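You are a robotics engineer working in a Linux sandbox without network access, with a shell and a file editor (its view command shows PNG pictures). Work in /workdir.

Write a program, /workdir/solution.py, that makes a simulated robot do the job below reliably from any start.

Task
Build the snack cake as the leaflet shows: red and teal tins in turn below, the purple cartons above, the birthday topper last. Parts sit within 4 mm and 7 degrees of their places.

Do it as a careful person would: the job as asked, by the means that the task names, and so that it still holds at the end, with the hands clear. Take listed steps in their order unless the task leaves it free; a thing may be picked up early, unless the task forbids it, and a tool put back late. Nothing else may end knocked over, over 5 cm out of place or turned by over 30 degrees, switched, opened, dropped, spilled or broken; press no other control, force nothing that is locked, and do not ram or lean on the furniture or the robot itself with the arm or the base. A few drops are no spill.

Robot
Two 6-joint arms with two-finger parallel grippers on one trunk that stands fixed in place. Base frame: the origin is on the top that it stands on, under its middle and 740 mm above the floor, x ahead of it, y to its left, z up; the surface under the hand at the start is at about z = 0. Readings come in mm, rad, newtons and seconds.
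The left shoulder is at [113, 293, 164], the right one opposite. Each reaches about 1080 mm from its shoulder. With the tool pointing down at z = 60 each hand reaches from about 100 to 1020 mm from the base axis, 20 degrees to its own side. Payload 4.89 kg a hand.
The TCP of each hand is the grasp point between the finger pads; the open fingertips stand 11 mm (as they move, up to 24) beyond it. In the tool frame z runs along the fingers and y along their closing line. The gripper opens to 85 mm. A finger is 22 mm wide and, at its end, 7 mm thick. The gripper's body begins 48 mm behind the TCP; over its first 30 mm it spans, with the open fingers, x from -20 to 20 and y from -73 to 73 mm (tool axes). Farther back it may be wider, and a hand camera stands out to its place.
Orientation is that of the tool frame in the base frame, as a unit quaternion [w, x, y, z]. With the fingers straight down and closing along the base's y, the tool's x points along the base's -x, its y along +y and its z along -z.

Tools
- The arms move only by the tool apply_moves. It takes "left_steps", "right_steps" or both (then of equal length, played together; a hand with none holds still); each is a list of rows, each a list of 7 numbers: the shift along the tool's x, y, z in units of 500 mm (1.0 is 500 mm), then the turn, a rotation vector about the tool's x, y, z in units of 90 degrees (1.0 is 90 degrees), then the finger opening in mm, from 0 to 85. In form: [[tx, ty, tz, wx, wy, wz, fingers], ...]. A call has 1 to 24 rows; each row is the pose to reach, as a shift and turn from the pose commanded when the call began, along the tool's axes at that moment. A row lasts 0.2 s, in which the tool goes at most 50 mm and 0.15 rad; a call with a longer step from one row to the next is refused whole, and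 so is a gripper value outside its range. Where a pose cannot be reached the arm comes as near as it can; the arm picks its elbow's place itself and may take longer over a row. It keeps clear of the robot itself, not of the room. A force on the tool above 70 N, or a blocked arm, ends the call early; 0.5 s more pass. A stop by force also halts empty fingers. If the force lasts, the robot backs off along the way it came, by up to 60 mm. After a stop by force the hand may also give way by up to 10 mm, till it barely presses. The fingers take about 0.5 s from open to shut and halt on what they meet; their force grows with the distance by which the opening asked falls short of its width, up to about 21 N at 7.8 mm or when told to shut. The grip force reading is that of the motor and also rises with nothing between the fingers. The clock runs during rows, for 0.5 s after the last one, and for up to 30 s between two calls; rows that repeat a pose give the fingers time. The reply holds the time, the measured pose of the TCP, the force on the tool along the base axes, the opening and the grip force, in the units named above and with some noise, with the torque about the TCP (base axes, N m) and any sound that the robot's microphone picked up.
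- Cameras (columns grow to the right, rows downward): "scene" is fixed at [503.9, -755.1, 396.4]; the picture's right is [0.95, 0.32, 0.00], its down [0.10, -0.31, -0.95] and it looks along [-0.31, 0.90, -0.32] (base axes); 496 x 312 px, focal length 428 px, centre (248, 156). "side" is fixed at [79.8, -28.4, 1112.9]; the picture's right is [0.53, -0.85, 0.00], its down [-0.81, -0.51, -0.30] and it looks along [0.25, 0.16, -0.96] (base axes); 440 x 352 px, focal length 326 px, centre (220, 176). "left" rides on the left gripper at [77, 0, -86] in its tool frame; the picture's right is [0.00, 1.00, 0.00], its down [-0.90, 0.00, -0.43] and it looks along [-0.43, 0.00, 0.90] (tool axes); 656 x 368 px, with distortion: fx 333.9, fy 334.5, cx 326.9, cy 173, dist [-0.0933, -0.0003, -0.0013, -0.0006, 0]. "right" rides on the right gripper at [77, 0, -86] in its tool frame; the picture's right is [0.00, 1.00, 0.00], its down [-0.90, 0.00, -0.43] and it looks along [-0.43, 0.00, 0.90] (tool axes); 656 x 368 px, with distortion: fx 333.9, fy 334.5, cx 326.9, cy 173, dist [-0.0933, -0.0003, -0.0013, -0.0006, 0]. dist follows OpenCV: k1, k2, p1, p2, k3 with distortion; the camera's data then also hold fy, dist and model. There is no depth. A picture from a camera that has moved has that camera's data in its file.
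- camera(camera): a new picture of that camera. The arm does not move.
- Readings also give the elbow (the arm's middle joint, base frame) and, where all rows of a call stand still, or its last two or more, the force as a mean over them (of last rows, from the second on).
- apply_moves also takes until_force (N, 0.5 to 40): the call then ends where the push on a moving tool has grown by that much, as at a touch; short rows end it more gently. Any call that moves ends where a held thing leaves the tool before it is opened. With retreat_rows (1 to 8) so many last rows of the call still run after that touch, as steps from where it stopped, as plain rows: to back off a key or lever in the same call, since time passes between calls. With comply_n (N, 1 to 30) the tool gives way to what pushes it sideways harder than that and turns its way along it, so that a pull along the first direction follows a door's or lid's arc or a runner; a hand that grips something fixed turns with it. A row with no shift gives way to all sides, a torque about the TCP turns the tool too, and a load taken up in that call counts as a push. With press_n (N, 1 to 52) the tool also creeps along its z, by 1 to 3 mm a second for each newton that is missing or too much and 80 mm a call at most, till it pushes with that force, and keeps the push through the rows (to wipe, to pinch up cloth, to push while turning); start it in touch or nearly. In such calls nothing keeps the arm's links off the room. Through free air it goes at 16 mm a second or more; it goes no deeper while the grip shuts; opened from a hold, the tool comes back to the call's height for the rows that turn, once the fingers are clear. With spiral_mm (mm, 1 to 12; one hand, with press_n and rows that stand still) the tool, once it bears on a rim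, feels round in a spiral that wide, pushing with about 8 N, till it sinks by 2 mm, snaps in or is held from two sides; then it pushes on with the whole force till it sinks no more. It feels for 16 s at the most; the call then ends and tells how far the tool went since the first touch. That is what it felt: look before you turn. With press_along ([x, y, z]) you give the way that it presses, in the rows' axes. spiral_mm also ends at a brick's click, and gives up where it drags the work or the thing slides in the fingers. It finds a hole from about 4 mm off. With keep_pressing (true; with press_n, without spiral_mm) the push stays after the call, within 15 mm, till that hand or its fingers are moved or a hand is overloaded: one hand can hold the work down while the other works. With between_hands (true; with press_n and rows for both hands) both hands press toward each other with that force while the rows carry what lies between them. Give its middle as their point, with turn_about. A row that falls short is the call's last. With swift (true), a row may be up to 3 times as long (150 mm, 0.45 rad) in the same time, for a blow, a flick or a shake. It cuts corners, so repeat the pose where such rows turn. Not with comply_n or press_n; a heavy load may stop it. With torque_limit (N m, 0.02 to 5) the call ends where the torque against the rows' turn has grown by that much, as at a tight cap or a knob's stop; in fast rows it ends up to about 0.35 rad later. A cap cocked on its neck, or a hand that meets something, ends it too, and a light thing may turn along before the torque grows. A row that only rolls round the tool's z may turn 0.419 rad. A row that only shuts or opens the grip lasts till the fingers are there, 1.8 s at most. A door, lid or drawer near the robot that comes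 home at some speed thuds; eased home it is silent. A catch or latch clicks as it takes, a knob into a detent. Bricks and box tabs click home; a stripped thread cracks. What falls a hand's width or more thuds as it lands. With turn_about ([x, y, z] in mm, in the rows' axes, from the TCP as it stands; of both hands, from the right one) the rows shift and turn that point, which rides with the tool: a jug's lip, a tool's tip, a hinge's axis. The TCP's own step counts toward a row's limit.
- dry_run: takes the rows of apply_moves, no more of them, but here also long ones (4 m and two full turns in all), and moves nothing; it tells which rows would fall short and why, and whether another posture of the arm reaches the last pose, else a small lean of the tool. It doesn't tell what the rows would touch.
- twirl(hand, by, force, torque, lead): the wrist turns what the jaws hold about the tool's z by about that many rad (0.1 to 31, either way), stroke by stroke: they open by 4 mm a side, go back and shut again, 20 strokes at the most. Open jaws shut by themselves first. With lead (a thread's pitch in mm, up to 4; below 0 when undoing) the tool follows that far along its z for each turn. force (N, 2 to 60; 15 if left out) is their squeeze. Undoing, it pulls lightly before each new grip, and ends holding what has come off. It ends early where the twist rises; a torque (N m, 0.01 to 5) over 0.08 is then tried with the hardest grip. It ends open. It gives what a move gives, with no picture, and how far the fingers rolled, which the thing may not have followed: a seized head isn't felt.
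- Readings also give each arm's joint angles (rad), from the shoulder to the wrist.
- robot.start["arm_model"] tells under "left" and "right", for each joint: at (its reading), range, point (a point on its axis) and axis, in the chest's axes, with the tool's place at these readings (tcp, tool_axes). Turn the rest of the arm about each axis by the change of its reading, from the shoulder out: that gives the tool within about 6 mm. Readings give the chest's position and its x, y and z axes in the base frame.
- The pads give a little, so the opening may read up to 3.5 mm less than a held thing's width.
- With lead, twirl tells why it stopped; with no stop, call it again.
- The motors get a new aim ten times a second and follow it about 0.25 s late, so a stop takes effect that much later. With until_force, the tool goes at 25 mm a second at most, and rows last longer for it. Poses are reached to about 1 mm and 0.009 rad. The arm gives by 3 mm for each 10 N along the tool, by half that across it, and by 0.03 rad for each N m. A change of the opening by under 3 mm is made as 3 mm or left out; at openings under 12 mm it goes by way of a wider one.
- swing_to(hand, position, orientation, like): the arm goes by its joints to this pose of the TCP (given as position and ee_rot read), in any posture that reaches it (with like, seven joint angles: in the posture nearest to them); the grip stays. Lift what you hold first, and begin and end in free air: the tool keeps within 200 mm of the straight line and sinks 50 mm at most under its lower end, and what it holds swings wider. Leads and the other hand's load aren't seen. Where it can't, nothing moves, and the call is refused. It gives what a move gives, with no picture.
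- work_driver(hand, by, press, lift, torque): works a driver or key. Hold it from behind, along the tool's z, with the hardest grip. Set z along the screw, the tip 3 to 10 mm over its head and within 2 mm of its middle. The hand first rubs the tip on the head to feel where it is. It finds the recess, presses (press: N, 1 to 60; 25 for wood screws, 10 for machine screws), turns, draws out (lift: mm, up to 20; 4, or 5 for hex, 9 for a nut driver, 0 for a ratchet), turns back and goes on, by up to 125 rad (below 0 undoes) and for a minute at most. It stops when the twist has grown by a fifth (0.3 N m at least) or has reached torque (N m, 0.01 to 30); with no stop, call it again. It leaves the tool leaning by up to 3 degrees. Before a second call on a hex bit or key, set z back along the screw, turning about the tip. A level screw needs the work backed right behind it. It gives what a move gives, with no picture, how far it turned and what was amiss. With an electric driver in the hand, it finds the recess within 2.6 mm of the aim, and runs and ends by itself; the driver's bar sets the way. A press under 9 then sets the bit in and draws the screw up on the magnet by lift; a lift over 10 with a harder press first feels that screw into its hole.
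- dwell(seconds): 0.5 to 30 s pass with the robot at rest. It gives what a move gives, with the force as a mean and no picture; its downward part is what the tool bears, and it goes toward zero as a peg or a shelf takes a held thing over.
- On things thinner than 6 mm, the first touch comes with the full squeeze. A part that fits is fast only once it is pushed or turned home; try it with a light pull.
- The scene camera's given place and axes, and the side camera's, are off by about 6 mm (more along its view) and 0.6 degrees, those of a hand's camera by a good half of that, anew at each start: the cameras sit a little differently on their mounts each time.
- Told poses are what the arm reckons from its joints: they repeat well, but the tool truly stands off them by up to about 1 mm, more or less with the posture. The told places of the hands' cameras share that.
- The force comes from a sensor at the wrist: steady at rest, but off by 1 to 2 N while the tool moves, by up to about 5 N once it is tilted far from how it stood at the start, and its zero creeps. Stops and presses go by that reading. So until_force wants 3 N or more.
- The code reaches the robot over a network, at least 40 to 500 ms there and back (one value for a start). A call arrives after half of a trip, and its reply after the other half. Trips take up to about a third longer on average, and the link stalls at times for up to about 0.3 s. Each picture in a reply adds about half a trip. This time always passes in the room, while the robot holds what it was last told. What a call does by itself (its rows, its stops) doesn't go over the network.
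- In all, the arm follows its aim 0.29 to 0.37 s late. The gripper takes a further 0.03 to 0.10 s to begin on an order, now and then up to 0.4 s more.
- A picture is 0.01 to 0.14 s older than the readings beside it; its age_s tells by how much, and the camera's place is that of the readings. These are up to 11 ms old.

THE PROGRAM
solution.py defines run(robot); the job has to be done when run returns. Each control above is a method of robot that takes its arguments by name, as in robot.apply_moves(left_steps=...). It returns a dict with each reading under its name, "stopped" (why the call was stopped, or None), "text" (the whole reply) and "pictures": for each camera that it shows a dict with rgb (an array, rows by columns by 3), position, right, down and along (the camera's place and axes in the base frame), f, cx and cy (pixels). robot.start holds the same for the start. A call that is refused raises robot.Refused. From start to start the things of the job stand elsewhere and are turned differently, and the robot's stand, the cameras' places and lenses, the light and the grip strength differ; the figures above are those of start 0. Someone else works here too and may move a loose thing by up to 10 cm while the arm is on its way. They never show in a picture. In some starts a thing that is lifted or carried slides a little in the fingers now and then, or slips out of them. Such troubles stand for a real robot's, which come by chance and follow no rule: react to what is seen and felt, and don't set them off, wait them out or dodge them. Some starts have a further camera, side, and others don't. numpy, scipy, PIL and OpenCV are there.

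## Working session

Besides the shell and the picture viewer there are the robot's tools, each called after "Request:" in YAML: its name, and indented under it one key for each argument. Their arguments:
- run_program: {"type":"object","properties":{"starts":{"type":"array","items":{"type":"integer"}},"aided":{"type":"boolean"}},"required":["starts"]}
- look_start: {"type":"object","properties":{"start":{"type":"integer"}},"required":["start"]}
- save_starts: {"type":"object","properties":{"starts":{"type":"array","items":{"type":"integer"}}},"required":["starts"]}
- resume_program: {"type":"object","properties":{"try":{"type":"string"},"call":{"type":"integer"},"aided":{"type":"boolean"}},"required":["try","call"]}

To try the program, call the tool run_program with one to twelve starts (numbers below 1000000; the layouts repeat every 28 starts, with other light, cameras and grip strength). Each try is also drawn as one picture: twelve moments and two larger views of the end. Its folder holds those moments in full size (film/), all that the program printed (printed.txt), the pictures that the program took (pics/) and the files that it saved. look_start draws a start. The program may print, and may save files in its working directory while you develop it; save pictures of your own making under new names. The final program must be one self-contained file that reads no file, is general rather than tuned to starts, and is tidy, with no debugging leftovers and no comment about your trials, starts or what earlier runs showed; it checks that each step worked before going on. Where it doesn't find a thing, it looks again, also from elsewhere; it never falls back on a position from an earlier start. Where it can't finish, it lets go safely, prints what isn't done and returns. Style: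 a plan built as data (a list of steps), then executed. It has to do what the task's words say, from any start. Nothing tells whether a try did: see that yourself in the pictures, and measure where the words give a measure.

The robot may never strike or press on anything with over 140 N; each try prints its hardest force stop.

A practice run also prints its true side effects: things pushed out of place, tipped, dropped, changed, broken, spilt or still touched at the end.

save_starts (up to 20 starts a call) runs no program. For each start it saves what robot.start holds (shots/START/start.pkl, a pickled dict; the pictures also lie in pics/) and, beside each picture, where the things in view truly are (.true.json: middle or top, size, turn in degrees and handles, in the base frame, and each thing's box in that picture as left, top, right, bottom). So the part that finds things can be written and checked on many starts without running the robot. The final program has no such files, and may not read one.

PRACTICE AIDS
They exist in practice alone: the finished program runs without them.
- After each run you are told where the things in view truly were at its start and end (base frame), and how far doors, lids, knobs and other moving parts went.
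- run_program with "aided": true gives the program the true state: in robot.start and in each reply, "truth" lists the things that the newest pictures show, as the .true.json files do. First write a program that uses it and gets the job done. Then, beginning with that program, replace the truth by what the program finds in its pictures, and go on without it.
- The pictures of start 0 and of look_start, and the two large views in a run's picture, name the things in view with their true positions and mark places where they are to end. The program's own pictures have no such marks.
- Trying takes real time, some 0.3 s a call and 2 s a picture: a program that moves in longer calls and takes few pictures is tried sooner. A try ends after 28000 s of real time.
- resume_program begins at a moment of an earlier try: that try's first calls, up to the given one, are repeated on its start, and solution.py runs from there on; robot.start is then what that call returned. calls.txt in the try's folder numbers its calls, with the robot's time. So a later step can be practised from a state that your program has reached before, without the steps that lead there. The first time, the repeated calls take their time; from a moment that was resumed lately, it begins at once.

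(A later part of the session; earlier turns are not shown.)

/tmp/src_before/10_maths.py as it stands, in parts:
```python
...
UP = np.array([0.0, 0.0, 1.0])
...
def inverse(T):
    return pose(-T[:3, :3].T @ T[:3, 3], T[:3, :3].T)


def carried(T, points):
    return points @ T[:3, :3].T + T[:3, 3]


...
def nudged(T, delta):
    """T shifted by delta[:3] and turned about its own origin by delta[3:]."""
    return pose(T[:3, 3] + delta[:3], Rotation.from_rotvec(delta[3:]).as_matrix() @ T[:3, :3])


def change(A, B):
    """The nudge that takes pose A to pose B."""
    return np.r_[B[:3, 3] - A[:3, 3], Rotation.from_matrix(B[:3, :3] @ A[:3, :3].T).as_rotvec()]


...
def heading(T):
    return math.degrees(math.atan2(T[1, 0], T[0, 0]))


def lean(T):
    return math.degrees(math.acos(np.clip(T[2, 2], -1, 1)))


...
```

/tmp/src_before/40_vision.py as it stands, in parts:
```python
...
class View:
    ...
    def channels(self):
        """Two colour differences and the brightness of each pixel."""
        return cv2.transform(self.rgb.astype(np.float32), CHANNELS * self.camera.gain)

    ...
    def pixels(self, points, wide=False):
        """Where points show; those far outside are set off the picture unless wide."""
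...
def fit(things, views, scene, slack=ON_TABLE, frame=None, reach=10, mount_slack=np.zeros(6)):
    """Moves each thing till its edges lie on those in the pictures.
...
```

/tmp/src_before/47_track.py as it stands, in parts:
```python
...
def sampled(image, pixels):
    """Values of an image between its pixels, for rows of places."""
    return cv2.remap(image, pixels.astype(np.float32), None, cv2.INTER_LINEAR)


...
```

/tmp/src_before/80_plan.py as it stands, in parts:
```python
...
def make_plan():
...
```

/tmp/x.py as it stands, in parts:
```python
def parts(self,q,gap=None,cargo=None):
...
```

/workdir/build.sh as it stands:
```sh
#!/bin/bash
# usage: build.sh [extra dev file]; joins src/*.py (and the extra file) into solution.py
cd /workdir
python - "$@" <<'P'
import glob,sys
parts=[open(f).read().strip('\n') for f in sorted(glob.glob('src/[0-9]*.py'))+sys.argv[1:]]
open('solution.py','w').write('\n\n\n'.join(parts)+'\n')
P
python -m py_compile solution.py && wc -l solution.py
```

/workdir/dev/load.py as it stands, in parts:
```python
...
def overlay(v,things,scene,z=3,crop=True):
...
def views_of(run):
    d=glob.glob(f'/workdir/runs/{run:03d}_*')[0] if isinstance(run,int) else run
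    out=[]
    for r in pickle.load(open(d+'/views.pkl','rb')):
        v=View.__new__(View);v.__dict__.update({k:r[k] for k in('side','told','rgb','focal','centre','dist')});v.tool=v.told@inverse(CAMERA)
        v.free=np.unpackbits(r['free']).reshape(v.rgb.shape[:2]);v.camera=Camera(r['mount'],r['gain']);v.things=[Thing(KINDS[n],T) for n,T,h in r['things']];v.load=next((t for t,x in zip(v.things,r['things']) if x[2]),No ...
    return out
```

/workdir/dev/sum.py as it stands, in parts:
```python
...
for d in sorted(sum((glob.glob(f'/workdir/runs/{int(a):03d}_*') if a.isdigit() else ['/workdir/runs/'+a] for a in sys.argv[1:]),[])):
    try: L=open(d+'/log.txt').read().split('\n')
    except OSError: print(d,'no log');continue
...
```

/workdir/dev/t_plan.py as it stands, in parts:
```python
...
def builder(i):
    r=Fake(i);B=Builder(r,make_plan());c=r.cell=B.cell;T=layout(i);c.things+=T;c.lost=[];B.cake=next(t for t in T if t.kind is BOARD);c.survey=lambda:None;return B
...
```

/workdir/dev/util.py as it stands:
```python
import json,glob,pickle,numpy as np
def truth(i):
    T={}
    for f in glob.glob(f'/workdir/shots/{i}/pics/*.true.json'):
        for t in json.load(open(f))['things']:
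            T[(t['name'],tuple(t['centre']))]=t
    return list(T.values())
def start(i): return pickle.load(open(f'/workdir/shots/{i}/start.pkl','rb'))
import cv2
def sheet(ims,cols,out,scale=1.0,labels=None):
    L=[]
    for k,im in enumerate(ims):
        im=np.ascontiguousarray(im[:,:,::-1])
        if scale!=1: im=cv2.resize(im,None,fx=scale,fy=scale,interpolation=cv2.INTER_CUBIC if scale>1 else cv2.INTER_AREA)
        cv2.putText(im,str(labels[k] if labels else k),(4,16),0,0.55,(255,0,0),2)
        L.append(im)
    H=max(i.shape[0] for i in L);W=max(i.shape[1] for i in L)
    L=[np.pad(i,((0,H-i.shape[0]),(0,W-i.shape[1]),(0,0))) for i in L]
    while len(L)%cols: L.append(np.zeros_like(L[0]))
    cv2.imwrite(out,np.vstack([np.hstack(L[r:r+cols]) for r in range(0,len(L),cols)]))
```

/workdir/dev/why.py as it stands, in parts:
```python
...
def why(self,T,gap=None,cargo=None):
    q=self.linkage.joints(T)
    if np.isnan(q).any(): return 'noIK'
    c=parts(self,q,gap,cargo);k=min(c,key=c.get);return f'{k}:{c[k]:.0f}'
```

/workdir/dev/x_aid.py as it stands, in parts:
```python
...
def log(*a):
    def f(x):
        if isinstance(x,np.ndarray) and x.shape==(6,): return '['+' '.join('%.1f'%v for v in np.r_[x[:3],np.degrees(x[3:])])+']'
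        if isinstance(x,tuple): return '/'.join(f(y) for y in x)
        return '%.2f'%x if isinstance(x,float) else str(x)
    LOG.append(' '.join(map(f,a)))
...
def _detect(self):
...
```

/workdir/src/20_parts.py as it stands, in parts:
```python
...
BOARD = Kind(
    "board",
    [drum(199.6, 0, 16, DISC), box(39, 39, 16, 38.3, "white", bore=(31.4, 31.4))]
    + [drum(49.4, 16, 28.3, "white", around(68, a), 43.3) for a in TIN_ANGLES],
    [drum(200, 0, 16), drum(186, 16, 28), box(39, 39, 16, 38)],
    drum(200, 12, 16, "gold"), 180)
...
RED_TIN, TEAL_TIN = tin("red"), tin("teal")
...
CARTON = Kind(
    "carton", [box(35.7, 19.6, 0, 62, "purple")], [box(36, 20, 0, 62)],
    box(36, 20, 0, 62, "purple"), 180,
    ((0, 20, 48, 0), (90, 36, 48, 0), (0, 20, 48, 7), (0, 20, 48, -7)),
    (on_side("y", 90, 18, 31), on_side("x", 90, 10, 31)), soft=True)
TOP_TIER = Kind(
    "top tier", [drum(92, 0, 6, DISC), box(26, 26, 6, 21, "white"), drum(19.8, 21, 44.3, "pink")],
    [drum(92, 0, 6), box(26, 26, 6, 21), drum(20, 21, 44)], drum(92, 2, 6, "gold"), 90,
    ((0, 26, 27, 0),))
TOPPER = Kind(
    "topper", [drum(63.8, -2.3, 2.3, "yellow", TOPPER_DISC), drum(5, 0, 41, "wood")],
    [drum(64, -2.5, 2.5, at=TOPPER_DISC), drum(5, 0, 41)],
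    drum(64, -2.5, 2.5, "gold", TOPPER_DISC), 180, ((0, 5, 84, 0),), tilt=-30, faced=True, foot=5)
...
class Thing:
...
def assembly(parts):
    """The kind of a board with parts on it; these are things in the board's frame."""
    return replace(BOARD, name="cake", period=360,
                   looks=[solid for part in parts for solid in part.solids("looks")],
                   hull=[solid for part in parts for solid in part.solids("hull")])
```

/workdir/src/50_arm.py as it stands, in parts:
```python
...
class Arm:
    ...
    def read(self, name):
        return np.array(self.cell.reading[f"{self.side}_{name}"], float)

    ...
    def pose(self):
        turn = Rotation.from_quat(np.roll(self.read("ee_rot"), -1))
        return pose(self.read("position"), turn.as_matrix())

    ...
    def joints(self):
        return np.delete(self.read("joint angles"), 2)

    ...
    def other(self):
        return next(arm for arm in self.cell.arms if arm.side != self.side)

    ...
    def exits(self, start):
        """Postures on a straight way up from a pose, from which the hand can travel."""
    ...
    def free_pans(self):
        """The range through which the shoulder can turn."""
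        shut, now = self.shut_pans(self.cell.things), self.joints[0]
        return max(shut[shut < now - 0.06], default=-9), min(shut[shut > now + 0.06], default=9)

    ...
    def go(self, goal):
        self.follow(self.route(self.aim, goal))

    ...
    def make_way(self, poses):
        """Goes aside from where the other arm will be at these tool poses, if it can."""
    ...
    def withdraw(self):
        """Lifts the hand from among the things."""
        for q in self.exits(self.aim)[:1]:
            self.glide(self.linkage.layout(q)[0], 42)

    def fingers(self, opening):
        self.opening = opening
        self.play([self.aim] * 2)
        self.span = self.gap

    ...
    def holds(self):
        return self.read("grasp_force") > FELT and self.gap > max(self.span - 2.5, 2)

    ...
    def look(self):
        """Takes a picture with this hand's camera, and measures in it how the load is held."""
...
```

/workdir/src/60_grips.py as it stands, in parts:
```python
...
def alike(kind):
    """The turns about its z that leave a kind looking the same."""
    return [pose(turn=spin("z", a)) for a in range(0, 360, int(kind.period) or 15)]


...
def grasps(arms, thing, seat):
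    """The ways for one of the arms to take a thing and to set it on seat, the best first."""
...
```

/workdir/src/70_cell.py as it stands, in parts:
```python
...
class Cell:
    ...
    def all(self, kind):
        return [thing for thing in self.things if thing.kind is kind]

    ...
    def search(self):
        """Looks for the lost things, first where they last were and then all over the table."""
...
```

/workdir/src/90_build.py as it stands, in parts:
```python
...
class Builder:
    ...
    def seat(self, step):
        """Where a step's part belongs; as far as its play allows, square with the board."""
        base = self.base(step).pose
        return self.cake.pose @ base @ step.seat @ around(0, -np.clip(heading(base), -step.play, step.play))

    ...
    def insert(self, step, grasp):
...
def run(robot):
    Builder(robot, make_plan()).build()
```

View /tmp/a.png

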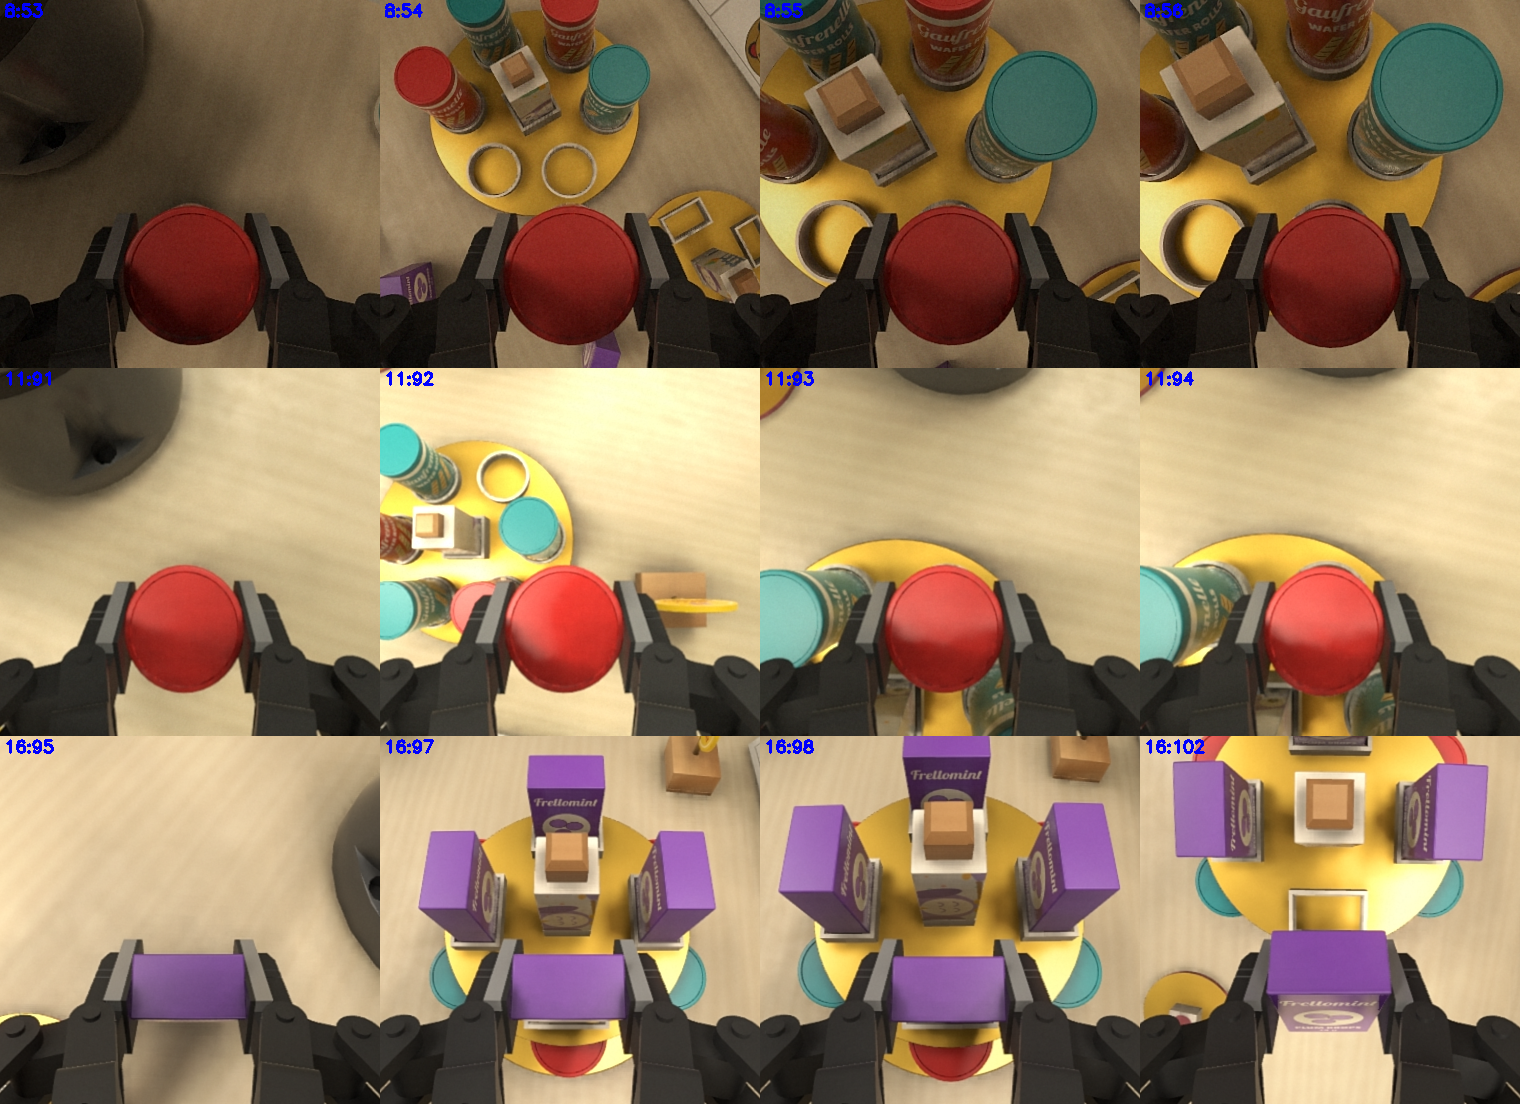

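```bash
cd /workdir/dev; cat > r.py <<'E'
from load import *
import re,collections
rows=collections.defaultdict(list)
for d in sorted(glob.glob('/workdir/runs/04[04]_*')):
    V=views_of(d);txt=open(d+'/log.txt').read()
    for blk in txt.split('\n== ')[1:]:
        m=re.search(r'gripped[^\n]*\n  load ([\d.-]+)',blk)
        if not m or 'True' not in blk.split('\n')[0]: continue
        k=int(re.search(r'gripped[^\n]*\n[^\n]*#(\d+)',blk)[1]);v=V[k]
        if not v.load: continue
        off=norm(carried(inverse(v.load.pose),v.eye)[:2])
        ins=re.findall(r'  in \[(.*?)\]',blk);sc=[float(x) for x in re.findall(r'load ([\d.-]+)',blk)]
        g=re.search(r'gap [\d.]+ ([\d.]+)',blk)
        rows[v.load.kind.name.replace('red ','').replace('teal ',''),int(round(off/12)*12)].append((len(ins),min(sc),float(g[1]),d.split('start')[1]))
for k in sorted(rows):
    r=rows[k];print(k,len(r),'minscore %.2f med %.2f'%(min(x[1] for x in r),np.median([x[1] for x in r])),'retries:',[(x[3],x[0],x[2]) for x in r if x[0]!=1], 'light',sum(x[2]<3.5 for x in r))
E
python r.py
```

```text
('carton', 12) 2 minscore 0.63 med 0.73 retries: [('16', 3, 2.4)] light 1
('carton', 24) 2 minscore 0.67 med 0.68 retries: [('13', 5, 8.4)] light 0
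('carton', 48) 2 minscore 0.82 med 0.83 retries: [('7', 2, 5.4)] light 0
('carton', 60) 1 minscore 0.86 med 0.86 retries: [] light 0
('carton', 72) 21 minscore 0.88 med 0.94 retries: [('2', 0, 6.3)] light 7
('carton', 84) 16 minscore 0.91 med 0.94 retries: [] light 3
('carton', 96) 1 minscore 0.92 med 0.92 retries: [] light 0
('carton', 108) 1 minscore 0.90 med 0.90 retries: [] light 0
('carton', 120) 1 minscore 0.91 med 0.91 retries: [] light 0
('carton', 132) 2 minscore 0.70 med 0.80 retries: [] light 0
('middle tier', 72) 7 minscore 0.84 med 0.91 retries: [] light 0
('middle tier', 84) 6 minscore 0.92 med 0.95 retries: [] light 0
('pillar', 48) 2 minscore 0.90 med 0.91 retries: [] light 0
('pillar', 72) 7 minscore 0.63 med 0.89 retries: [] light 0
('pillar', 84) 5 minscore 0.72 med 0.91 retries: [] light 0
('pillar', 108) 1 minscore 0.89 med 0.89 retries: [] light 0
('pillar', 132) 1 minscore 0.83 med 0.83 retries: [] light 0
('tin', 12) 1 minscore 0.45 med 0.45 retries: [] light 1
('tin', 24) 5 minscore -0.05 med 0.58 retries: [('11', 4, 4.5), ('8', 3, 1.9)] light 1
('tin', 48) 11 minscore 0.62 med 0.80 retries: [('11', 4, 7.2)] light 0
('tin', 72) 58 minscore 0.79 med 0.94 retries: [('4', 2, 5.8)] light 11
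('tin', 84) 26 minscore 0.49 med 0.94 retries: [('11', 4, 8.3), ('15', 3, 2.2)] light 2
('top tier', 72) 5 minscore 0.53 med 0.62 retries: [] light 0
('top tier', 84) 5 minscore 0.55 med 0.64 retries: [] light 0
('topper', 108) 5 minscore 0.79 med 0.90 retries: [] light 0
('topper', 120) 4 minscore 0.84 med 0.88 retries: [('19', 3, 25.2)] light 0
```

```bash
cd /workdir/dev; cat >> t_plan.py <<'E'
E
cat > rep.py <<'E'
from t_plan import *
def setarm(c,a,T):
    q=a.linkage.joints(T)[0];r=c.robot
    r.r={**r.r,a.side+'_position':T[:3,3],a.side+'_ee_rot':np.roll(Rotation.from_matrix(T[:3,:3]).as_quat(),1),a.side+'_joint angles':np.insert(q,2,0)};c.reading=r.r;a.aim=T
def scene(run,k,done):
    "builder in the state of view k with the given plan steps done"
    V=views_of('/workdir/runs/'+run);B=builder(int(run.split('start')[1])%28);c=B.cell;c.things=list(V[k].things);B.cake=next(t for t in c.things if t.kind is BOARD)
    for i in done:
        s=B.plan[i];s.part=Thing(s.kind,inverse(B.cake.pose)@B.seat(s));B.parts.append(s.part)
    B.cake.kind=assembly(B.parts);B.prepared=True
    for a in c.arms: setarm(c,a,next(v for v in V[k::-1] if v.side==a.side).tool)
    return B,V
E
cat > r.py <<'E'
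from rep import *
B,V=scene('044_start18',113,range(13));c=B.cell;L,R=c.arms
c.things=[t for t in c.things if t.kind is not TOP_TIER]
print([(t.kind.name,t.pose[:3,3].round().tolist(),round(heading(t.pose))) for t in c.things])
t=c.all(TOPPER)[0];seat=B.seat(B.plan[13]);print(np.degrees(L.free_pans()))
print([(g.arm.side,round(g.cost),180-lean(g.tool)) for g in grasps(c.arms,t,seat)])
for tilt in (0,30):
  for cost,tool,w in holds(TOPPER,tilt):
    if cost%1<.01 or 1:
      print(tilt,round(cost,1),[(why(L,t.pose@a@tool,19),round(np.degrees(L.linkage.joints(t.pose@a@tool)[0,0]))) for a in alike(TOPPER)],[why(L,seat@a@tool,19) for a in alike(TOPPER)])
B=builder(9);c=B.cell;L,R=c.arms;V=views_of('/workdir/runs/044_start9');print(np.degrees(L.joints));c.things=V[1].things
for k in (0,1):
    setarm(c,L,V[k].tool);print(np.degrees(L.joints),why(L,V[k].tool),len(L.exits(L.aim)))
E
python r.py
```

```text
[('mast foot', [0.0, 0.0, 0.0], 0), ('leaflet', [504.0, 296.0, 0.0], 6), ('cake', [278.0, 288.0, -1.0], -84), ('topper', [451.0, 595.0, 5.0], 73), ('holder', [451.0, 595.0, -0.0], 73)]
[-32.41 515.66]
[('left', 10, 45.0), ('left', 22, 45.0)]
0 6.0 [('cake-0:-21', -42), ('cake-0:-21', -42)] ['mast-1:28', 'other-4:11']
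0 7.0 [('cake-0:-21', -42), ('cake-0:-21', -42)] ['mast-1:28', 'other-4:11']
0 8.0 [('cake-0:-21', -42), ('cake-0:-21', -42)] ['mast-1:28', 'other-4:11']
30 2.0 [('cake-0:-3', -31), ('cake-0:-27', -49)] ['cake-0:-15', 'other-3:-20']
30 3.0 [('cake-0:-2', -31), ('cake-0:-27', -50)] ['mast-1:-17', 'other-3:-20']
30 4.0 [('cake-0:-2', -31), ('cake-0:-27', -50)] ['mast-1:-19', 'other-4:-22']
30 14.0 [('cake-0:-27', -49), ('cake-0:-3', -31)] ['other-3:-20', 'cake-0:-15']
30 15.0 [('cake-0:-27', -50), ('cake-0:-2', -31)] ['other-3:-20', 'mast-1:-17']
30 16.0 [('cake-0:-27', -50), ('cake-0:-2', -31)] ['other-3:-19', 'mast-1:-19']
[-88.41   1.32  93.11  94.48  89.9  -88.52]
[-86.61  -5.44  89.01  58.53 100.56 -83.94] room-2:5 1
[-85.94 -44.88 110.47  27.88  91.91 -82.43] room-2:9 1
```

```bash
cd /workdir/dev; cat > t_seat.py <<'E'
from load import *
import re,collections
R=collections.defaultdict(list);S=collections.defaultdict(list)
TIGHT=np.array([.7,.7,.5,.015,.015,.05])
for d in sorted(glob.glob('/workdir/runs/04[04]_*')):
    V=views_of(d);txt=open(d+'/log.txt').read();done=[]
    for blk in txt.split('\n== ')[1:]:
        name=blk.split(' True')[0].split(' False')[0]
        m=re.search(r'see '+name+r' ([\d.]+)/(\d+)',blk)
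        if m: S[name[-3:]].append((float(m[1]),int(m[2])))
        m=re.search(r'#(\d+)\n  placed ([^\n]*)',blk)
        if not m: continue
        v=V[int(m[1])];cake=next(t for t in v.things if t.kind is BOARD);t=min((t for t in v.things if t.kind.name==name),key=lambda t:norm(t.pose[:2,3]-cake.pose[:2,3]))
        scene=v.things+[Thing(k,cake.pose@T) for k,T in done];seat=t.pose;row=[]
        for by in ([0]*6,[0,0,-6,0,0,0],[0,0,-10,0,0,0],[0,0,0,.12,0,0],[0,0,0,0,.12,0],[5,0,0,0,0,0]):
            t.pose=s0=nudged(seat,np.array(by,float));sh,n=fit([t],[v],scene,TIGHT,reach=5);o=change(s0,t.pose);row.append((sh,n,o[2],lean(inverse(s0)@t.pose),norm(o[:2])))
        R[name[-3:] if 'tier' not in name else name].append((d.split('start')[1]+':'+m[1],row))
        if 'TROUBLE' not in blk: done.append((t.kind,inverse(cake.pose)@seat))
for k,r in R.items():
    A=np.array([x[1] for x in r]);print(k,len(r),'count',np.percentile(A[:,0,1],[0,50]),'true share',np.percentile(A[:,0,0],[0,10,50]),'max z,lean,xy',abs(A[:,0,2:]).max(0))
    for j in range(1,6): print('   wrong',j,np.percentile(A[:,j,0],[50,90,100]),'z,lean,xy med',np.median(abs(A[:,j,2:]),0))
    print('   low',[(x[0],round(x[1][0][0],2)) for x in r if x[1][0][0]<.6])
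for k,s in S.items(): s=np.array(s);print(k,len(s),np.sort(s[:,0])[:8],np.sort(s[:,1])[:6])
E
python t_seat.py
```

```text
lar 16 count [101. 164.] true share [0.73 0.78 0.85] max z,lean,xy [0.35 0.72 0.98]
   wrong 1 [0.46 0.66 0.68] z,lean,xy med [0.59 0.94 0.47]
   wrong 2 [0.35 0.43 0.58] z,lean,xy med [0.29 0.76 0.46]
   wrong 3 [0.2  0.36 0.43] z,lean,xy med [0.05 0.8  0.57]
   wrong 4 [0.36 0.44 0.48] z,lean,xy med [0.18 1.15 0.63]
   wrong 5 [0.54 0.83 0.86] z,lean,xy med [0.13 1.85 1.18]
   low []
tin 97 count [136. 206.] true share [0.09 0.57 0.75] max z,lean,xy [1.19 0.71 1.52]
   wrong 1 [0.47 0.62 0.7 ] z,lean,xy med [0.34 0.96 0.55]
   wrong 2 [0.36 0.48 0.57] z,lean,xy med [0.11 0.37 0.37]
   wrong 3 [0.17 0.29 0.42] z,lean,xy med [0.07 1.28 1.11]
   wrong 4 [0.17 0.26 0.49] z,lean,xy med [0.08 1.77 1.1 ]
   wrong 5 [0.67 0.76 0.83] z,lean,xy med [0.31 1.81 1.72]
   low [('10:30', 0.55), ('13:43', 0.56), ('5:29', 0.57), ('11:34', 0.54), ('11:55', 0.51), ('11:62', 0.6), ('11:88', 0.53), ('15:29', 0.58), ('15:42', 0.09), ('15:50', 0.41), ('15:71', 0.57), ('16:43', 0.51), ('7:43', 0.56)]
middle tier 13 count [692. 730.] true share [0.81 0.87 0.92] max z,lean,xy [0.67 0.22 1.06]
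   wrong 1 [0.88 0.91 0.92] z,lean,xy med [5.57 0.14 0.49]
   wrong 2 [0.81 0.86 0.87] z,lean,xy med [8.56 0.21 0.59]
   wrong 3 [0.91 0.94 0.95] z,lean,xy med [0.33 6.84 0.6 ]
   wrong 4 [0.91 0.94 0.95] z,lean,xy med [0.33 6.78 0.57]
   wrong 5 [0.9  0.93 0.94] z,lean,xy med [0.33 0.13 4.89]
   low []
ton 47 count [60. 90.] true share [0.14 0.76 0.86] max z,lean,xy [0.62 1.24 1.28]
   wrong 1 [0.45 0.57 0.76] z,lean,xy med [0.33 1.1  0.66]
   wrong 2 [0.46 0.55 0.68] z,lean,xy med [0.16 1.2  0.56]
   wrong 3 [0.37 0.5  0.85] z,lean,xy med [0.09 0.93 0.88]
   wrong 4 [0.28 0.39 0.69] z,lean,xy med [0.15 0.78 0.63]
   wrong 5 [0.71 0.85 0.9 ] z,lean,xy med [0.24 2.13 1.93]
   low [('16:105', 0.14)]
top tier 10 count [222. 241.] true share [0.83 0.93 0.97] max z,lean,xy [0.55 0.38 1.11]
   wrong 1 [0.7  0.81 0.82] z,lean,xy med [2.7  0.89 1.13]
   wrong 2 [0.4  0.49 0.53] z,lean,xy med [0.16 0.33 0.6 ]
   wrong 3 [0.98 1.   1.  ] z,lean,xy med [0.29 6.57 0.57]
   wrong 4 [0.97 1.   1.  ] z,lean,xy med [0.22 6.17 0.63]
   wrong 5 [0.97 1.   1.  ] z,lean,xy med [0.53 0.19 5.27]
   low []
per 9 count [64. 69.] true share [0.83 0.87 0.92] max z,lean,xy [0.24 1.54 1.05]
   wrong 1 [0.87 0.91 0.93] z,lean,xy med [0.08 0.63 0.32]
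   wrong 2 [0.78 0.8  0.81] z,lean,xy med [0.02 0.28 0.16]
   wrong 3 [0.78 0.87 0.89] z,lean,xy med [0.04 0.61 0.22]
   wrong 4 [0.02 0.69 0.85] z,lean,xy med [0.01 0.12 0.18]
   wrong 5 [0.01 0.84 0.9 ] z,lean,xy med [0.04 0.27 0.16]
   low []
lar 18 [0.72 0.75 0.78 0.8  0.83 0.84 0.85 0.85] [ 93. 100. 103. 103. 103. 103.]
tin 105 [0.   0.27 0.35 0.42 0.44 0.49 0.54 0.54] [  0.  69.  95. 122. 141. 154.]
ier 27 [0.82 0.84 0.86 0.89 0.95 0.95 0.96 0.96] [203. 205. 207. 207. 209. 210.]
ton 64 [0.26 0.41 0.41 0.41 0.41 0.41 0.41 0.53] [30. 46. 70. 73. 73. 73.]
per 9 [0.91 0.92 0.93 0.95 0.97 0.98 0.98 0.98] [129. 176. 176. 180. 180. 182.]
```

```bash
cd /workdir/dev; cat > r.py <<'E'
from load import *
import re
I=[];N=[]
for d in sorted(glob.glob('/workdir/runs/04[04]_*')):
    txt=open(d+'/log.txt').read();V=None
    for blk in txt.split('\n== ')[1:]:
        name=blk.split(' True')[0].split(' False')[0]
        if 'tin' not in name: continue
        k=int(re.search(r'#(\d+)',blk)[1]) if '#' in blk else None
        head=re.split(r' #\d+',blk)[1] if k else ''
        s=[(float(a),int(b),c) for a,b,c in re.findall(r'see '+name+r' ([\d.]+)/(\d+) (\[.*?\])',head)]
        if s and max(s,key=lambda x:x[1])[0]<.56:
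            V=V or views_of(d);v=V[k];print(d[-8:],k,s,'TROUBLE' in blk)
            t=min((t for t in v.things if t.kind.name==name),key=lambda t:norm(t.pose[:2,3]-v.tool[:2,3]));fit([t],[v],v.things,reach=14)
            I.append(cv2.resize(overlay(v,[t],v.things),(300,400)));N.append(k)
sheet(I,5,'/tmp/a.png',1,N)
E
python r.py
```

```text
_start10 23 [(0.27, 213, '[2.6 -9.3 -0.1 0.0 0.0 -0.3]')] True
0_start4 64 [(0.55, 219, '[3.2 -3.0 -0.3 0.0 0.0 0.0]')] False
0_start5 51 [(0.49, 208, '[-0.2 -0.5 -0.6 0.0 0.0 -0.0]')] False
_start11 108 [(0.44, 188, '[-8.4 -3.1 -0.5 0.0 0.0 0.2]')] True
_start11 129 [(0.42, 194, '[1.2 -3.5 -0.0 0.0 0.0 -0.0]')] True
_start19 37 [(0.54, 227, '[-0.3 -0.7 -0.1 0.0 0.0 -0.0]')] False
4_start7 30 [(0.59, 203, '[-4.5 -3.2 -0.2 0.0 0.0 -0.1]'), (0.26, 208, '[-4.1 -3.3 -0.0 0.0 0.0 -0.4]')] False
4_start7 37 [(0.54, 209, '[0.0 -0.1 -0.3 0.0 0.0 -0.0]')] False
```

View /tmp/a.png

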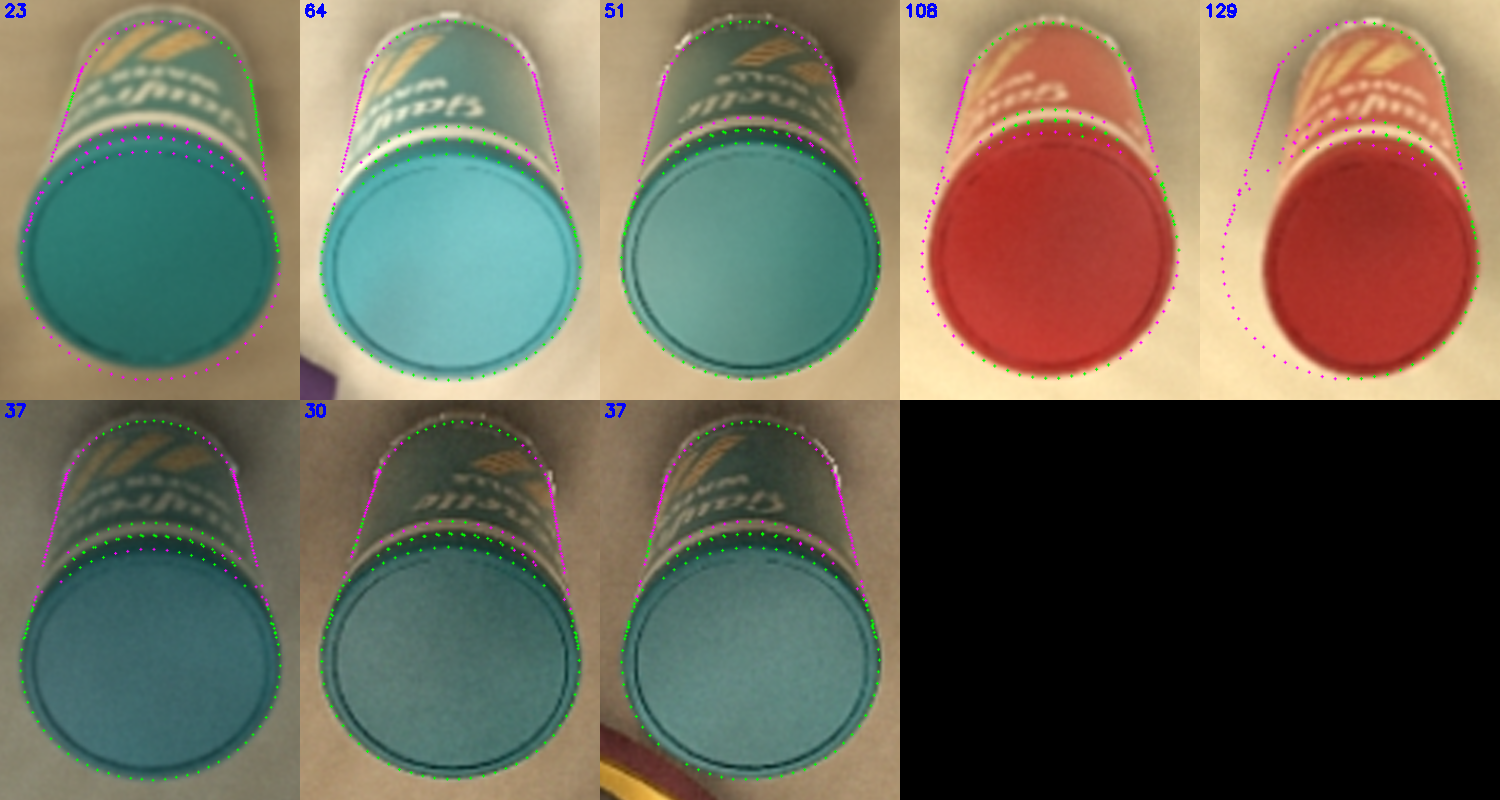

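```bash
cd /workdir; sed -n '/== red tin True left.* 30.00/,$p' runs/044_start11/log.txt | grep -E "==|touch|gap|load" | cut -c1-60 | awk '/load/{printf "%s ",$(NF-1)=="" ? $NF : ($NF ~ /#/ ? $(NF-1):$NF); next}{print}' | head -50; cd dev; cat > r.py <<'E'
from load import *
import re
# lid width along / across the closing line in the views before the grip and after release
def lid(v,t):
    ch=cv2.GaussianBlur(v.channels(),(0,0),.8);c=t.pose[:3,3]+88*UP;out=[]
    for ax in (v.tool[:3,1],v.tool[:3,0]):
        ax=ax*(1,1,0);ax/=norm(ax);w=0
        for s in (1,-1):
            r=np.arange(12,27,.1);p=sampled(ch,v.pixels(c+s*r[:,None]*ax)[None])[0];tint=p[:,:2]/(p[:,2:]+5);d=norm(np.gradient(ndimage.gaussian_filter1d(tint,4,axis=0),axis=0),axis=1);w+=r[d.argmax()]
        out.append(w)
    return out[0]
for d in sorted(glob.glob('/workdir/runs/044_*')):
    V=views_of(d);txt=open(d+'/log.txt').read();o=[]
    for blk in txt.split('\n== ')[1:]:
        name=blk.split(' True')[0].split(' False')[0]
        m=re.search(r'#(\d+)\n  placed ([^\n]*)',blk)
        if 'tin' not in name or not m or ' 0.00 ' not in blk.split('\n')[0]: continue
        a=V[int(re.findall(r'#(\d+)',blk)[1])];v=V[int(m[1])]
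        near=lambda v:min((t for t in v.things if t.kind.name==name),key=lambda t:norm(t.pose[:2,3]-v.tool[:2,3]))
        g=re.search(r'gap ([\d.]+) ([\d.]+)',blk);o.append(f'{g[2]}N:{lid(a,near(a)):.1f}>{lid(v,near(v)):.1f}')
    print(d[-7:],txt.split('\n')[0][9:22],*o)
E
python r.py
```

```text
== red tin True left 13.70 30.00 508.40 #89
  touch 1.00 41.60 0.1
  touch 1.25 41.20 0.9
  gap 39.10 4.5 #91
5.0 4.4 4.8 4.7 4.6 5.2 4.8 4.5 4.9 4.2 4.3 4.6 4.5 4.6 4.7 == red tin True left 9.13 15.00 618.20 #108
  touch 1.00 40.90 0.0
  touch 1.25 40.90 0.0
  touch 1.50 40.90 0.1
  touch 1.75 40.90 0.0
  touch 2.00 40.90 0.1
  touch 2.25 40.10 0.6
  gap 38.80 7.2 #110
7.2 6.6 7.2 7.0 6.4 6.8 6.8 6.7 6.6 6.6 6.4 7.0 6.8 6.7 7.2 == red tin True left 9.07 15.00 725.60 #127
  touch 1.00 41.20 0.9
  gap 37.60 0.0
== red tin True left 9.05 15.00 739.40 #129
  touch 1.00 40.90 0.0
  touch 1.25 40.90 0.1
  touch 1.50 40.90 0.1
  touch 1.75 40.90 0.0
  touch 2.00 39.50 0.1
  touch 2.25 39.50 0.1
  touch 2.50 39.50 0.1
  touch 2.75 39.50 0.1
  touch 3.00 38.80 0.0
  touch 3.25 38.80 0.1
  gap 45.60 0.1
start11 [23.7, 23.2]  7.7N:41.8>39.6 6.9N:41.6>40.5 5.7N:41.5>40.8 5.9N:41.7>40.7 9.1N:41.7>41.4 5.6N:41.5>41.5
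start12 [16.1, 18.6]  7.2N:41.9>41.7 6.6N:41.6>42.2 5.1N:41.6>42.6 6.4N:41.9>42.8
start14 [19.4, 19.6]  8.4N:41.8>41.7 8.5N:41.7>42.2 8.2N:42.1>42.2
start15 [26.7, 31.5]  8.2N:41.9>40.5 2.2N:42.5>39.5 8.1N:41.8>40.1 2.0N:41.7>42.4 6.6N:41.8>40.1 5.1N:41.8>40.6 6.7N:41.9>41.6
start16 [25.1, 29.7]  9.2N:41.8>41.3 9.5N:42.2>42.4 8.0N:41.9>40.7 8.5N:41.9>42.0 8.9N:41.9>42.5 8.3N:41.8>40.8
start18 [19.2, 20.0]  7.9N:41.8>40.9 9.0N:41.9>41.7 5.3N:41.7>40.7 8.4N:41.9>41.6 4.6N:42.2>41.9
start19 [23.5, 22.9]  8.5N:41.4>41.2 7.4N:42.1>43.1 7.6N:41.6>41.5 8.2N:42.0>42.6 8.4N:41.9>41.2
_start2 [26.5, 31.8]  7.2N:42.0>41.6 10.1N:41.8>42.6 8.2N:42.1>41.6 9.2N:42.0>42.0 7.4N:42.1>41.5
_start6 [17.8, 17.5]  6.9N:42.0>41.4 6.4N:41.8>42.6 6.4N:41.9>41.7 7.4N:41.9>42.1 6.2N:41.4>41.3
_start7 [16.2, 15.7]  5.3N:42.0>41.6 6.5N:41.9>42.7 7.2N:41.9>41.8 5.9N:41.8>42.5 7.1N:41.9>41.5
_start8 [36.8, 36.4]  2.5N:42.2>41.8 2.4N:42.1>42.4 2.4N:41.8>41.9 3.0N:42.3>42.4 2.0N:42.2>41.5 1.8N:41.8>41.6
_start9 [21.2, 24.0] 
```

```bash
cd /workdir; ls dev | tr '\n' ' '; ls runs | tr '\n' ' ' | cut -c1-900; grep -l -i "crush\|dent\|spoil" runs/*/*.txt dev/* 2>/dev/null | head; for f in dev/x_grip*.py; do echo "## $f"; head -30 $f | cut -c1-200; done 2>/dev/null | head -90
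```

```text
a.png a.py a.txt b.png b.txt ed.py explib.py geo0.pkl geo0.py kin0.py lay.py lay0.png lay1.png load.py near.py o.png ortho.py plot.py r.py r_head.py rep.py scene0.png sdata.py shm.py shw.py side0.png sq_sum.py sum.py t2.py t_cam.py t_dry.py t_find.py t_fit.py t_leaf.py t_miss.py t_plan.py t_seat.py t_self.py t_track.py util.py why.py x_aid.py x_dry.py x_dry2.py x_house.py x_mast.py x_probe.py x_sq.py x_sq2.py x_survey.py 003_start1 004_start1 005_start1 006_start1 007_start9 008_start9 009_start1 010_start1 011_start1 012_start1 012_start29 013_start29 014_start57 015_start29 016_start29 017_start29 018_start29 019_start29 020_start29 021_start29 022_start1 023_start1 024_start1 025_start0 025_start58 025_start59 025_start60 025_start61 025_start62 025_start65 025_start66 025_start67 025_start69 025_start74 025_start82 026_start69 027_start12 027_start17 027_start2 027_start23 027_start3 027_start7 028_start12 028_start17 028_start2 028_start3 028_start7 029_start12 029_start3 029_start7 030_start20 031_start20 032_start48 033_start0 033_start3 034_start0 034_start1 034_start29 034_start3 034_start57 035_start29 035_start3 036_start0 036_start1 036_start29 036_start3 037_start29 037_start3 038_start0 038_start1 038_start3 039_start1 039_start57 040_start10 040_start13 040_start17 040_start4 040_start5 04
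## dev/x_grip*.py
```

```bash
cd /workdir; cut -c1-220 dev/x_sq2.py; cut -c1-200 dev/sq_sum.py; for r in 025_start0 025_start60 026_start69; do echo $r; cat runs/$r/printed.txt runs/$r/log.txt 2>/dev/null | head -14 | cut -c1-230; done
```

```text
def _run(robot):
    t=[0]
    def raw(rows,show=False):
        r=[[0,0,z/500,0,0,0,o] for z,o in rows]
        x=robot.apply_moves(left_steps=r,right_steps=r)
        s=f"{x['clock']-t[0]:.1f}:{x['left_finger_gap']}/{x['left_grasp_force']},{x['right_finger_gap']}/{x['right_grasp_force']}";t[0]=x['clock']
        if show: log(x['text'])
        return s
    raw([(0,56)]*2,True)
    for name,z in(('move',5),('still',0)):
        out=[]
        for n in range(90):
            out.append(raw([(z,40)])+' '+raw([(-z,56)]))
        log('==',name);[log(o) for o in out]
import sys,re,glob
for f in sorted(glob.glob(f'/workdir/runs/{sys.argv[1]}_*/log.txt')):
    print(f)
    for l in open(f):
        if l.startswith('=='): print(l.strip()[:150]);continue
        w=l.split()
        if '/' in l and len(w)>6:
            import numpy as np
            F=np.array([float(re.findall(r'/([\d.]+)',x)[-1]) for x in w])
            print('   ',*w[:2],'..',*w[-2:],'F',np.percentile(F,[0,10,50,90,100]))
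        else: print('   ',l.strip()[:300])
025_start0
#0 #1 #2 #3 #4 #5 #6 #7 #8 #9 #10 #11 #12 #13
no look at 170/800/0/430/15/0 the left arm was stopped: stopped in row 3 (left hand): the arm was blocked; the commanded pose is now the measured one #14 #15 #16 #17 #18
survey 20 111.20
025_start60
#0 #1 #2 #3 #4 #5 #6 #7 #8 #9 #10 #11 #12 #13 #14 #15 #16 #17 #18 #19
survey 19 86.10
026_start69
se Trouble(f"the {self.side} arm was stopped: {stopped}")
<run_path>.Trouble: the right arm was stopped: stopped in row 4 (right hand): the arm was blocked; the commanded pose is now the measured one

survey 16 0.00
[[   0.11    0.95   -0.31  174.76]
 [   0.32   -0.33   -0.89 -212.21]
 [  -0.94    0.     -0.34  192.38]
 [   0.      0.      0.      1.  ]] [[   0.95    0.03   -0.32  210.  ]
 [  -0.33    0.09   -0.94 -110.  ]
 [  -0.      1.      0.1   150.  ]
 [   0.      0.      0.      1.  ]] [[ 0.85  0.48  2.18  3.59  0.61 -0.54]] #0
Traceback (most recent call last):
  File "solution.py", line 1226, in run
    try: _run(Spy(robot))
```

```bash
cd /workdir; cut -c1-240 dev/x_sq.py; for r in 012 013 014 015 016 017 018 019 020 021; do for d in runs/${r}_*; do echo "## $d"; python dev/sq_sum.py $r 2>/dev/null | sed -n 2,9p | cut -c1-170; break; done; done
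```

```text
def _run(robot):
    b=Builder(robot,make_plan());cell=b.cell;_detect(cell);cell.lost=[];b.cake=cell.all(BOARD)[0]
    tins=[t for t in cell.things if t.kind in(RED_TIN,TEAL_TIN)]
    def state(arm,t0): return f"{cell.reading['clock']-t0:.1f}:{arm.gap}/{float(arm.read('grasp_force'))}"+('!' if cell.reading['stopped'] else '')
    def raw(arm,*rows):
        t0=cell.reading['clock']
        cell.reading=robot.apply_moves(**{arm.side+'_steps':[[0,0,z/500,0,0,0,o] for z,o in rows]})
        return state(arm,t0)
    def goto(t):
        for arm in sorted(cell.arms,key=lambda a:norm(a.linkage.shoulder-t.pose[:3,3])):
            for cost,tool,w in sorted(holds(t.kind,0),key=lambda h:(h[2],h[0]))[:1]:
                T=[t.pose@a@tool for a in alike(t.kind)];c=strain(arm,T,w,t,arm.free_pans())
                if c.min()<np.inf:
                    try: arm.other.make_way([T[c.argmin()]]);arm.fingers(w+SPARE_OPENING);arm.go(T[c.argmin()]);return arm,w
                    except Trouble as e: log(e)
        raise Trouble('skip')
    log('max',raw(cell.arms[0],(0,0)))
    def touch(arm,w,under,least):
        o=[]
        for k in range(6):
            o.append(raw(arm,(0,w-under)))
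            if arm.read('grasp_force')>=least: break
            raw(arm,(0,w+4))
        return ','.join(o)
    def air(arm,w): return [touch(arm,w,1,1.5),raw(arm,(-5,w-1)),raw(arm,(0,w-4)),raw(arm,(5,w-4))]
    def wait(arm,w): r=[touch(arm,w,1,1.5)];robot.dwell(seconds=3);return r+[raw(arm,(0,w-4))]
    def light(arm,w): return [touch(arm,w,.5,.4),raw(arm,(0,w-3.5))]
    def lifting(arm,w): return [touch(arm,w,1,1.5),raw(arm,(-5,w-4)),raw(arm,(5,w-4))]
    def twirl(arm,w):
        t0=cell.reading['clock'];T=arm.pose;cell.reading=robot.twirl(hand=arm.side,by=-.15,force=4,lead=-1);r=[state(arm,t0),cell.reading['text'][-260:].replace('\n',' '),str(change(T,arm.pose))]
        arm.opening=w+SPARE_OPENING;arm.aim=arm.pose;arm.fingers(arm.opening);arm.glide(T);return r
    def carry(arm,w):
        r=[touch(arm,w,1,2)];arm.opening=w-1;arm.aim=T=arm.pose
        arm.glide(shifted(T,120*UP),42)
        for k in range(3): arm.glide(shifted(T,(0,50*(-1)**k,200)),42)
        arm.glide(shifted(T,120*UP),42);arm.glide(shifted(T,8*UP),42);F=[]
        for k in range(11): raw(arm,(1,w-1));F.append(float(arm.read('force')[2]))
        return r+[str(F).replace(' ','')]
    jobs=list(zip(tins,[air,wait,light,twirl,lifting,carry]))+list(zip(cell.all(CARTON),[air,light,twirl,carry]))
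    for t,job in jobs:
        try: arm,w=goto(t)
        except Trouble as e: log(e);continue
        O=w+SPARE_OPENING
        for n in range(1 if job is carry else 3):
            try: r=job(arm,w)
            except Trouble as e: r=[str(e)]
            log(t.kind.name[:3],job.__name__,*r);raw(arm,(0,O))
            if any('!' in x for x in r): break
        log('   after',raw(arm,(0,w-1)));raw(arm,(0,O));arm.opening=O;arm.aim=arm.pose;arm.glide(shifted(arm.aim,70*UP))
## runs/012_start1
    survey 16 0.00
== still2 2 1.4:41.3/3.4 2.3:39.1/0.1!1.2:39.1/0.0
== move 4 1.9:40.8/3.1 1.9:40.8/3.2 2.2:40.3/2.0 2.0:40.3/1.0!1.1:40.3/1.0
== moveramp 2 2.9:40.3/2.5 2.3:40.3/0.7!1.2:40.3/1.3
== still6 7 2.1:41.3/3.7 2.3:40.8/5.2 2.1:41.3/2.9 2.1:41.3/3.4 2.3:41.3/2.6 2.3:40.3/1.8!1.2:40.3/1.5 2.2:40.3/1.0!1.1:40.3/0.4
== stillramp 40 2.2:41.3/3.7 2.0:41.3/3.5 2.0:41.3/3.2 2.0:41.3/3.5 2.0:41.3/4.0 1.9:41.3/3.1 1.9:41.3/3.5 1.9:41.3/3.6 1.9:41.3/3.1 1.9:40.8/5.0 2.1:
== movebig 40 1.7:41.3/5.7 1.8:41.3/3.3 1.8:41.3/5.1 1.8:41.3/3.8 1.8:41.3/5.4 1.7:41.3/3.6 1.7:41.3/5.3 1.7:41.3/4.9 1.8:41.3/5.0 1.8:41.3/3.4 1.8:41
/workdir/runs/012_start29/log.txt
## runs/013_start29
    clock: 1.4
    left_position: [451.5, 536.3, 302.3]
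    left_ee_rot: [0.001, 0.0, 1.0, 0.0]
    left_force: [-0.2, 0.2, 0.0]
    left_mean force: [0.05, 0.07, -0.03]
    left_moment: [-0.03, -0.02, 0.01]
    left_finger_gap: 56.4
    left_grasp_force: 0.3
## runs/014_start57
    survey 16 0.00
    pillar 31 1.1:31.3/0.0 1.0:31.3/0.1 2.3:31.3/0.0 1.1:44.1/0.1
    pillar 30 1.2:30.0/0.0 0.9:30.0/0.1 2.3:30.0/0.1 1.2:44.1/0.1
    pillar 29.50 1.1:30.0/0.0 0.9:30.0/0.1 2.3:30.0/0.1 1.2:44.1/0.1
    pillar 29 1.1:30.0/2.6 0.9:30.0/1.6 2.4:30.0/2.2 1.3:43.7/0.1
    pillar 29 1.3:30.0/2.6 1.0:30.0/3.2 2.3:30.0/3.5 1.1:43.7/0.1
    pillar 28.50 1.4:30.0/17.4 0.9:30.0/17.1 2.3:30.0/17.6 1.2:44.1/0.1
    pillar 28 1.1:30.0/17.7 0.9:30.0/17.4 2.3:30.0/17.6 1.2:44.1/0.1
## runs/015_start29
## runs/016_start29
## runs/017_start29
## runs/018_start29
## runs/019_start29
## runs/020_start29
## runs/021_start29
```

```bash
cd /workdir/dev; cat > r.py <<'E'
import glob,re,collections,numpy as np
D=collections.defaultdict(list)
for d in sorted(glob.glob('/workdir/runs/04[04]_*')):
    txt=open(d+'/log.txt').read();S=eval(txt.split('\n')[0][9:].split(' #')[0])
    for blk in txt.split('\n== ')[1:]:
        h=blk.split('\n')[0];s=S['right' in h]
        T=re.findall(r'touch ([\d.]+) ([\d.]+) ([\d.]+)',blk)
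        if 'did not close' in blk: continue
        w=round(float(T[0][1])/3) if T else 0
        for u,g,f in T: D[h[:3] if h[:3]=='car' else 'tin',w*3,'strong' if s>27 else 'mid' if s>21 else 'weak',round(float(u)*5)/5].append(float(f))
for k in sorted(D):
    if len(D[k])>2: print(k,len(D[k]),np.percentile(D[k],[0,10,25,50,75,100]).round(1))
E
python r.py; cat > x_crush.py <<'E'
def _run(robot):
    b=Builder(robot,make_plan());cell=b.cell;_detect(cell);cell.lost=[];b.cake=cell.all(BOARD)[0]
    for t,under in zip([t for t in cell.things if t.kind in(RED_TIN,TEAL_TIN)][:4]+cell.all(CARTON)[:2],(3,5,8,14,4,14)):
        g=next(grasps(cell.arms,t,t.pose),None)
        if not g: continue
        arm=g.arm;T=t.pose@g.tool;arm.other.make_way([T]);arm.fingers(g.width+14);arm.go(T);arm.fingers(g.width-under);r=cell.reading
        print(t.kind.name,t.pose[:2,3],under,arm.gap,arm.read('grasp_force'),r['stopped'],[l for l in r['text'].split('\n') if 'sound' in l or 'heard' in l]);robot.dwell(seconds=3);arm.fingers(g.width+14);arm.withdraw();arm.look()
E
cd ..; ./build.sh dev/x_aid.py dev/x_crush.py
```

```text
('car', 36, 'mid', 1.0) 15 [0.3 0.5 0.6 1.1 1.4 1.9]
('car', 36, 'strong', 1.0) 22 [0.2 0.7 0.8 1.  1.4 1.9]
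('car', 36, 'strong', 1.2) 11 [0.8 1.5 1.9 2.  2.2 2.4]
('car', 36, 'weak', 1.0) 20 [0.4 0.6 0.8 1.  1.2 1.8]
('tin', 42, 'mid', 1.0) 55 [0.  0.3 0.6 0.9 1.4 2.8]
('tin', 42, 'mid', 1.2) 10 [0.  0.8 1.1 1.5 2.  2.1]
('tin', 42, 'strong', 1.0) 28 [0.4 0.6 0.8 1.  1.8 3.2]
('tin', 42, 'strong', 1.2) 10 [0.6 0.7 1.4 1.8 2.  2.4]
('tin', 42, 'strong', 1.4) 3 [1.9 2.  2.  2.2 2.6 3. ]
('tin', 42, 'weak', 1.0) 32 [0.1 0.4 0.6 1.1 1.5 2. ]
('tin', 42, 'weak', 1.2) 5 [1.  1.  1.1 1.1 1.5 1.8]
1894 solution.py
```

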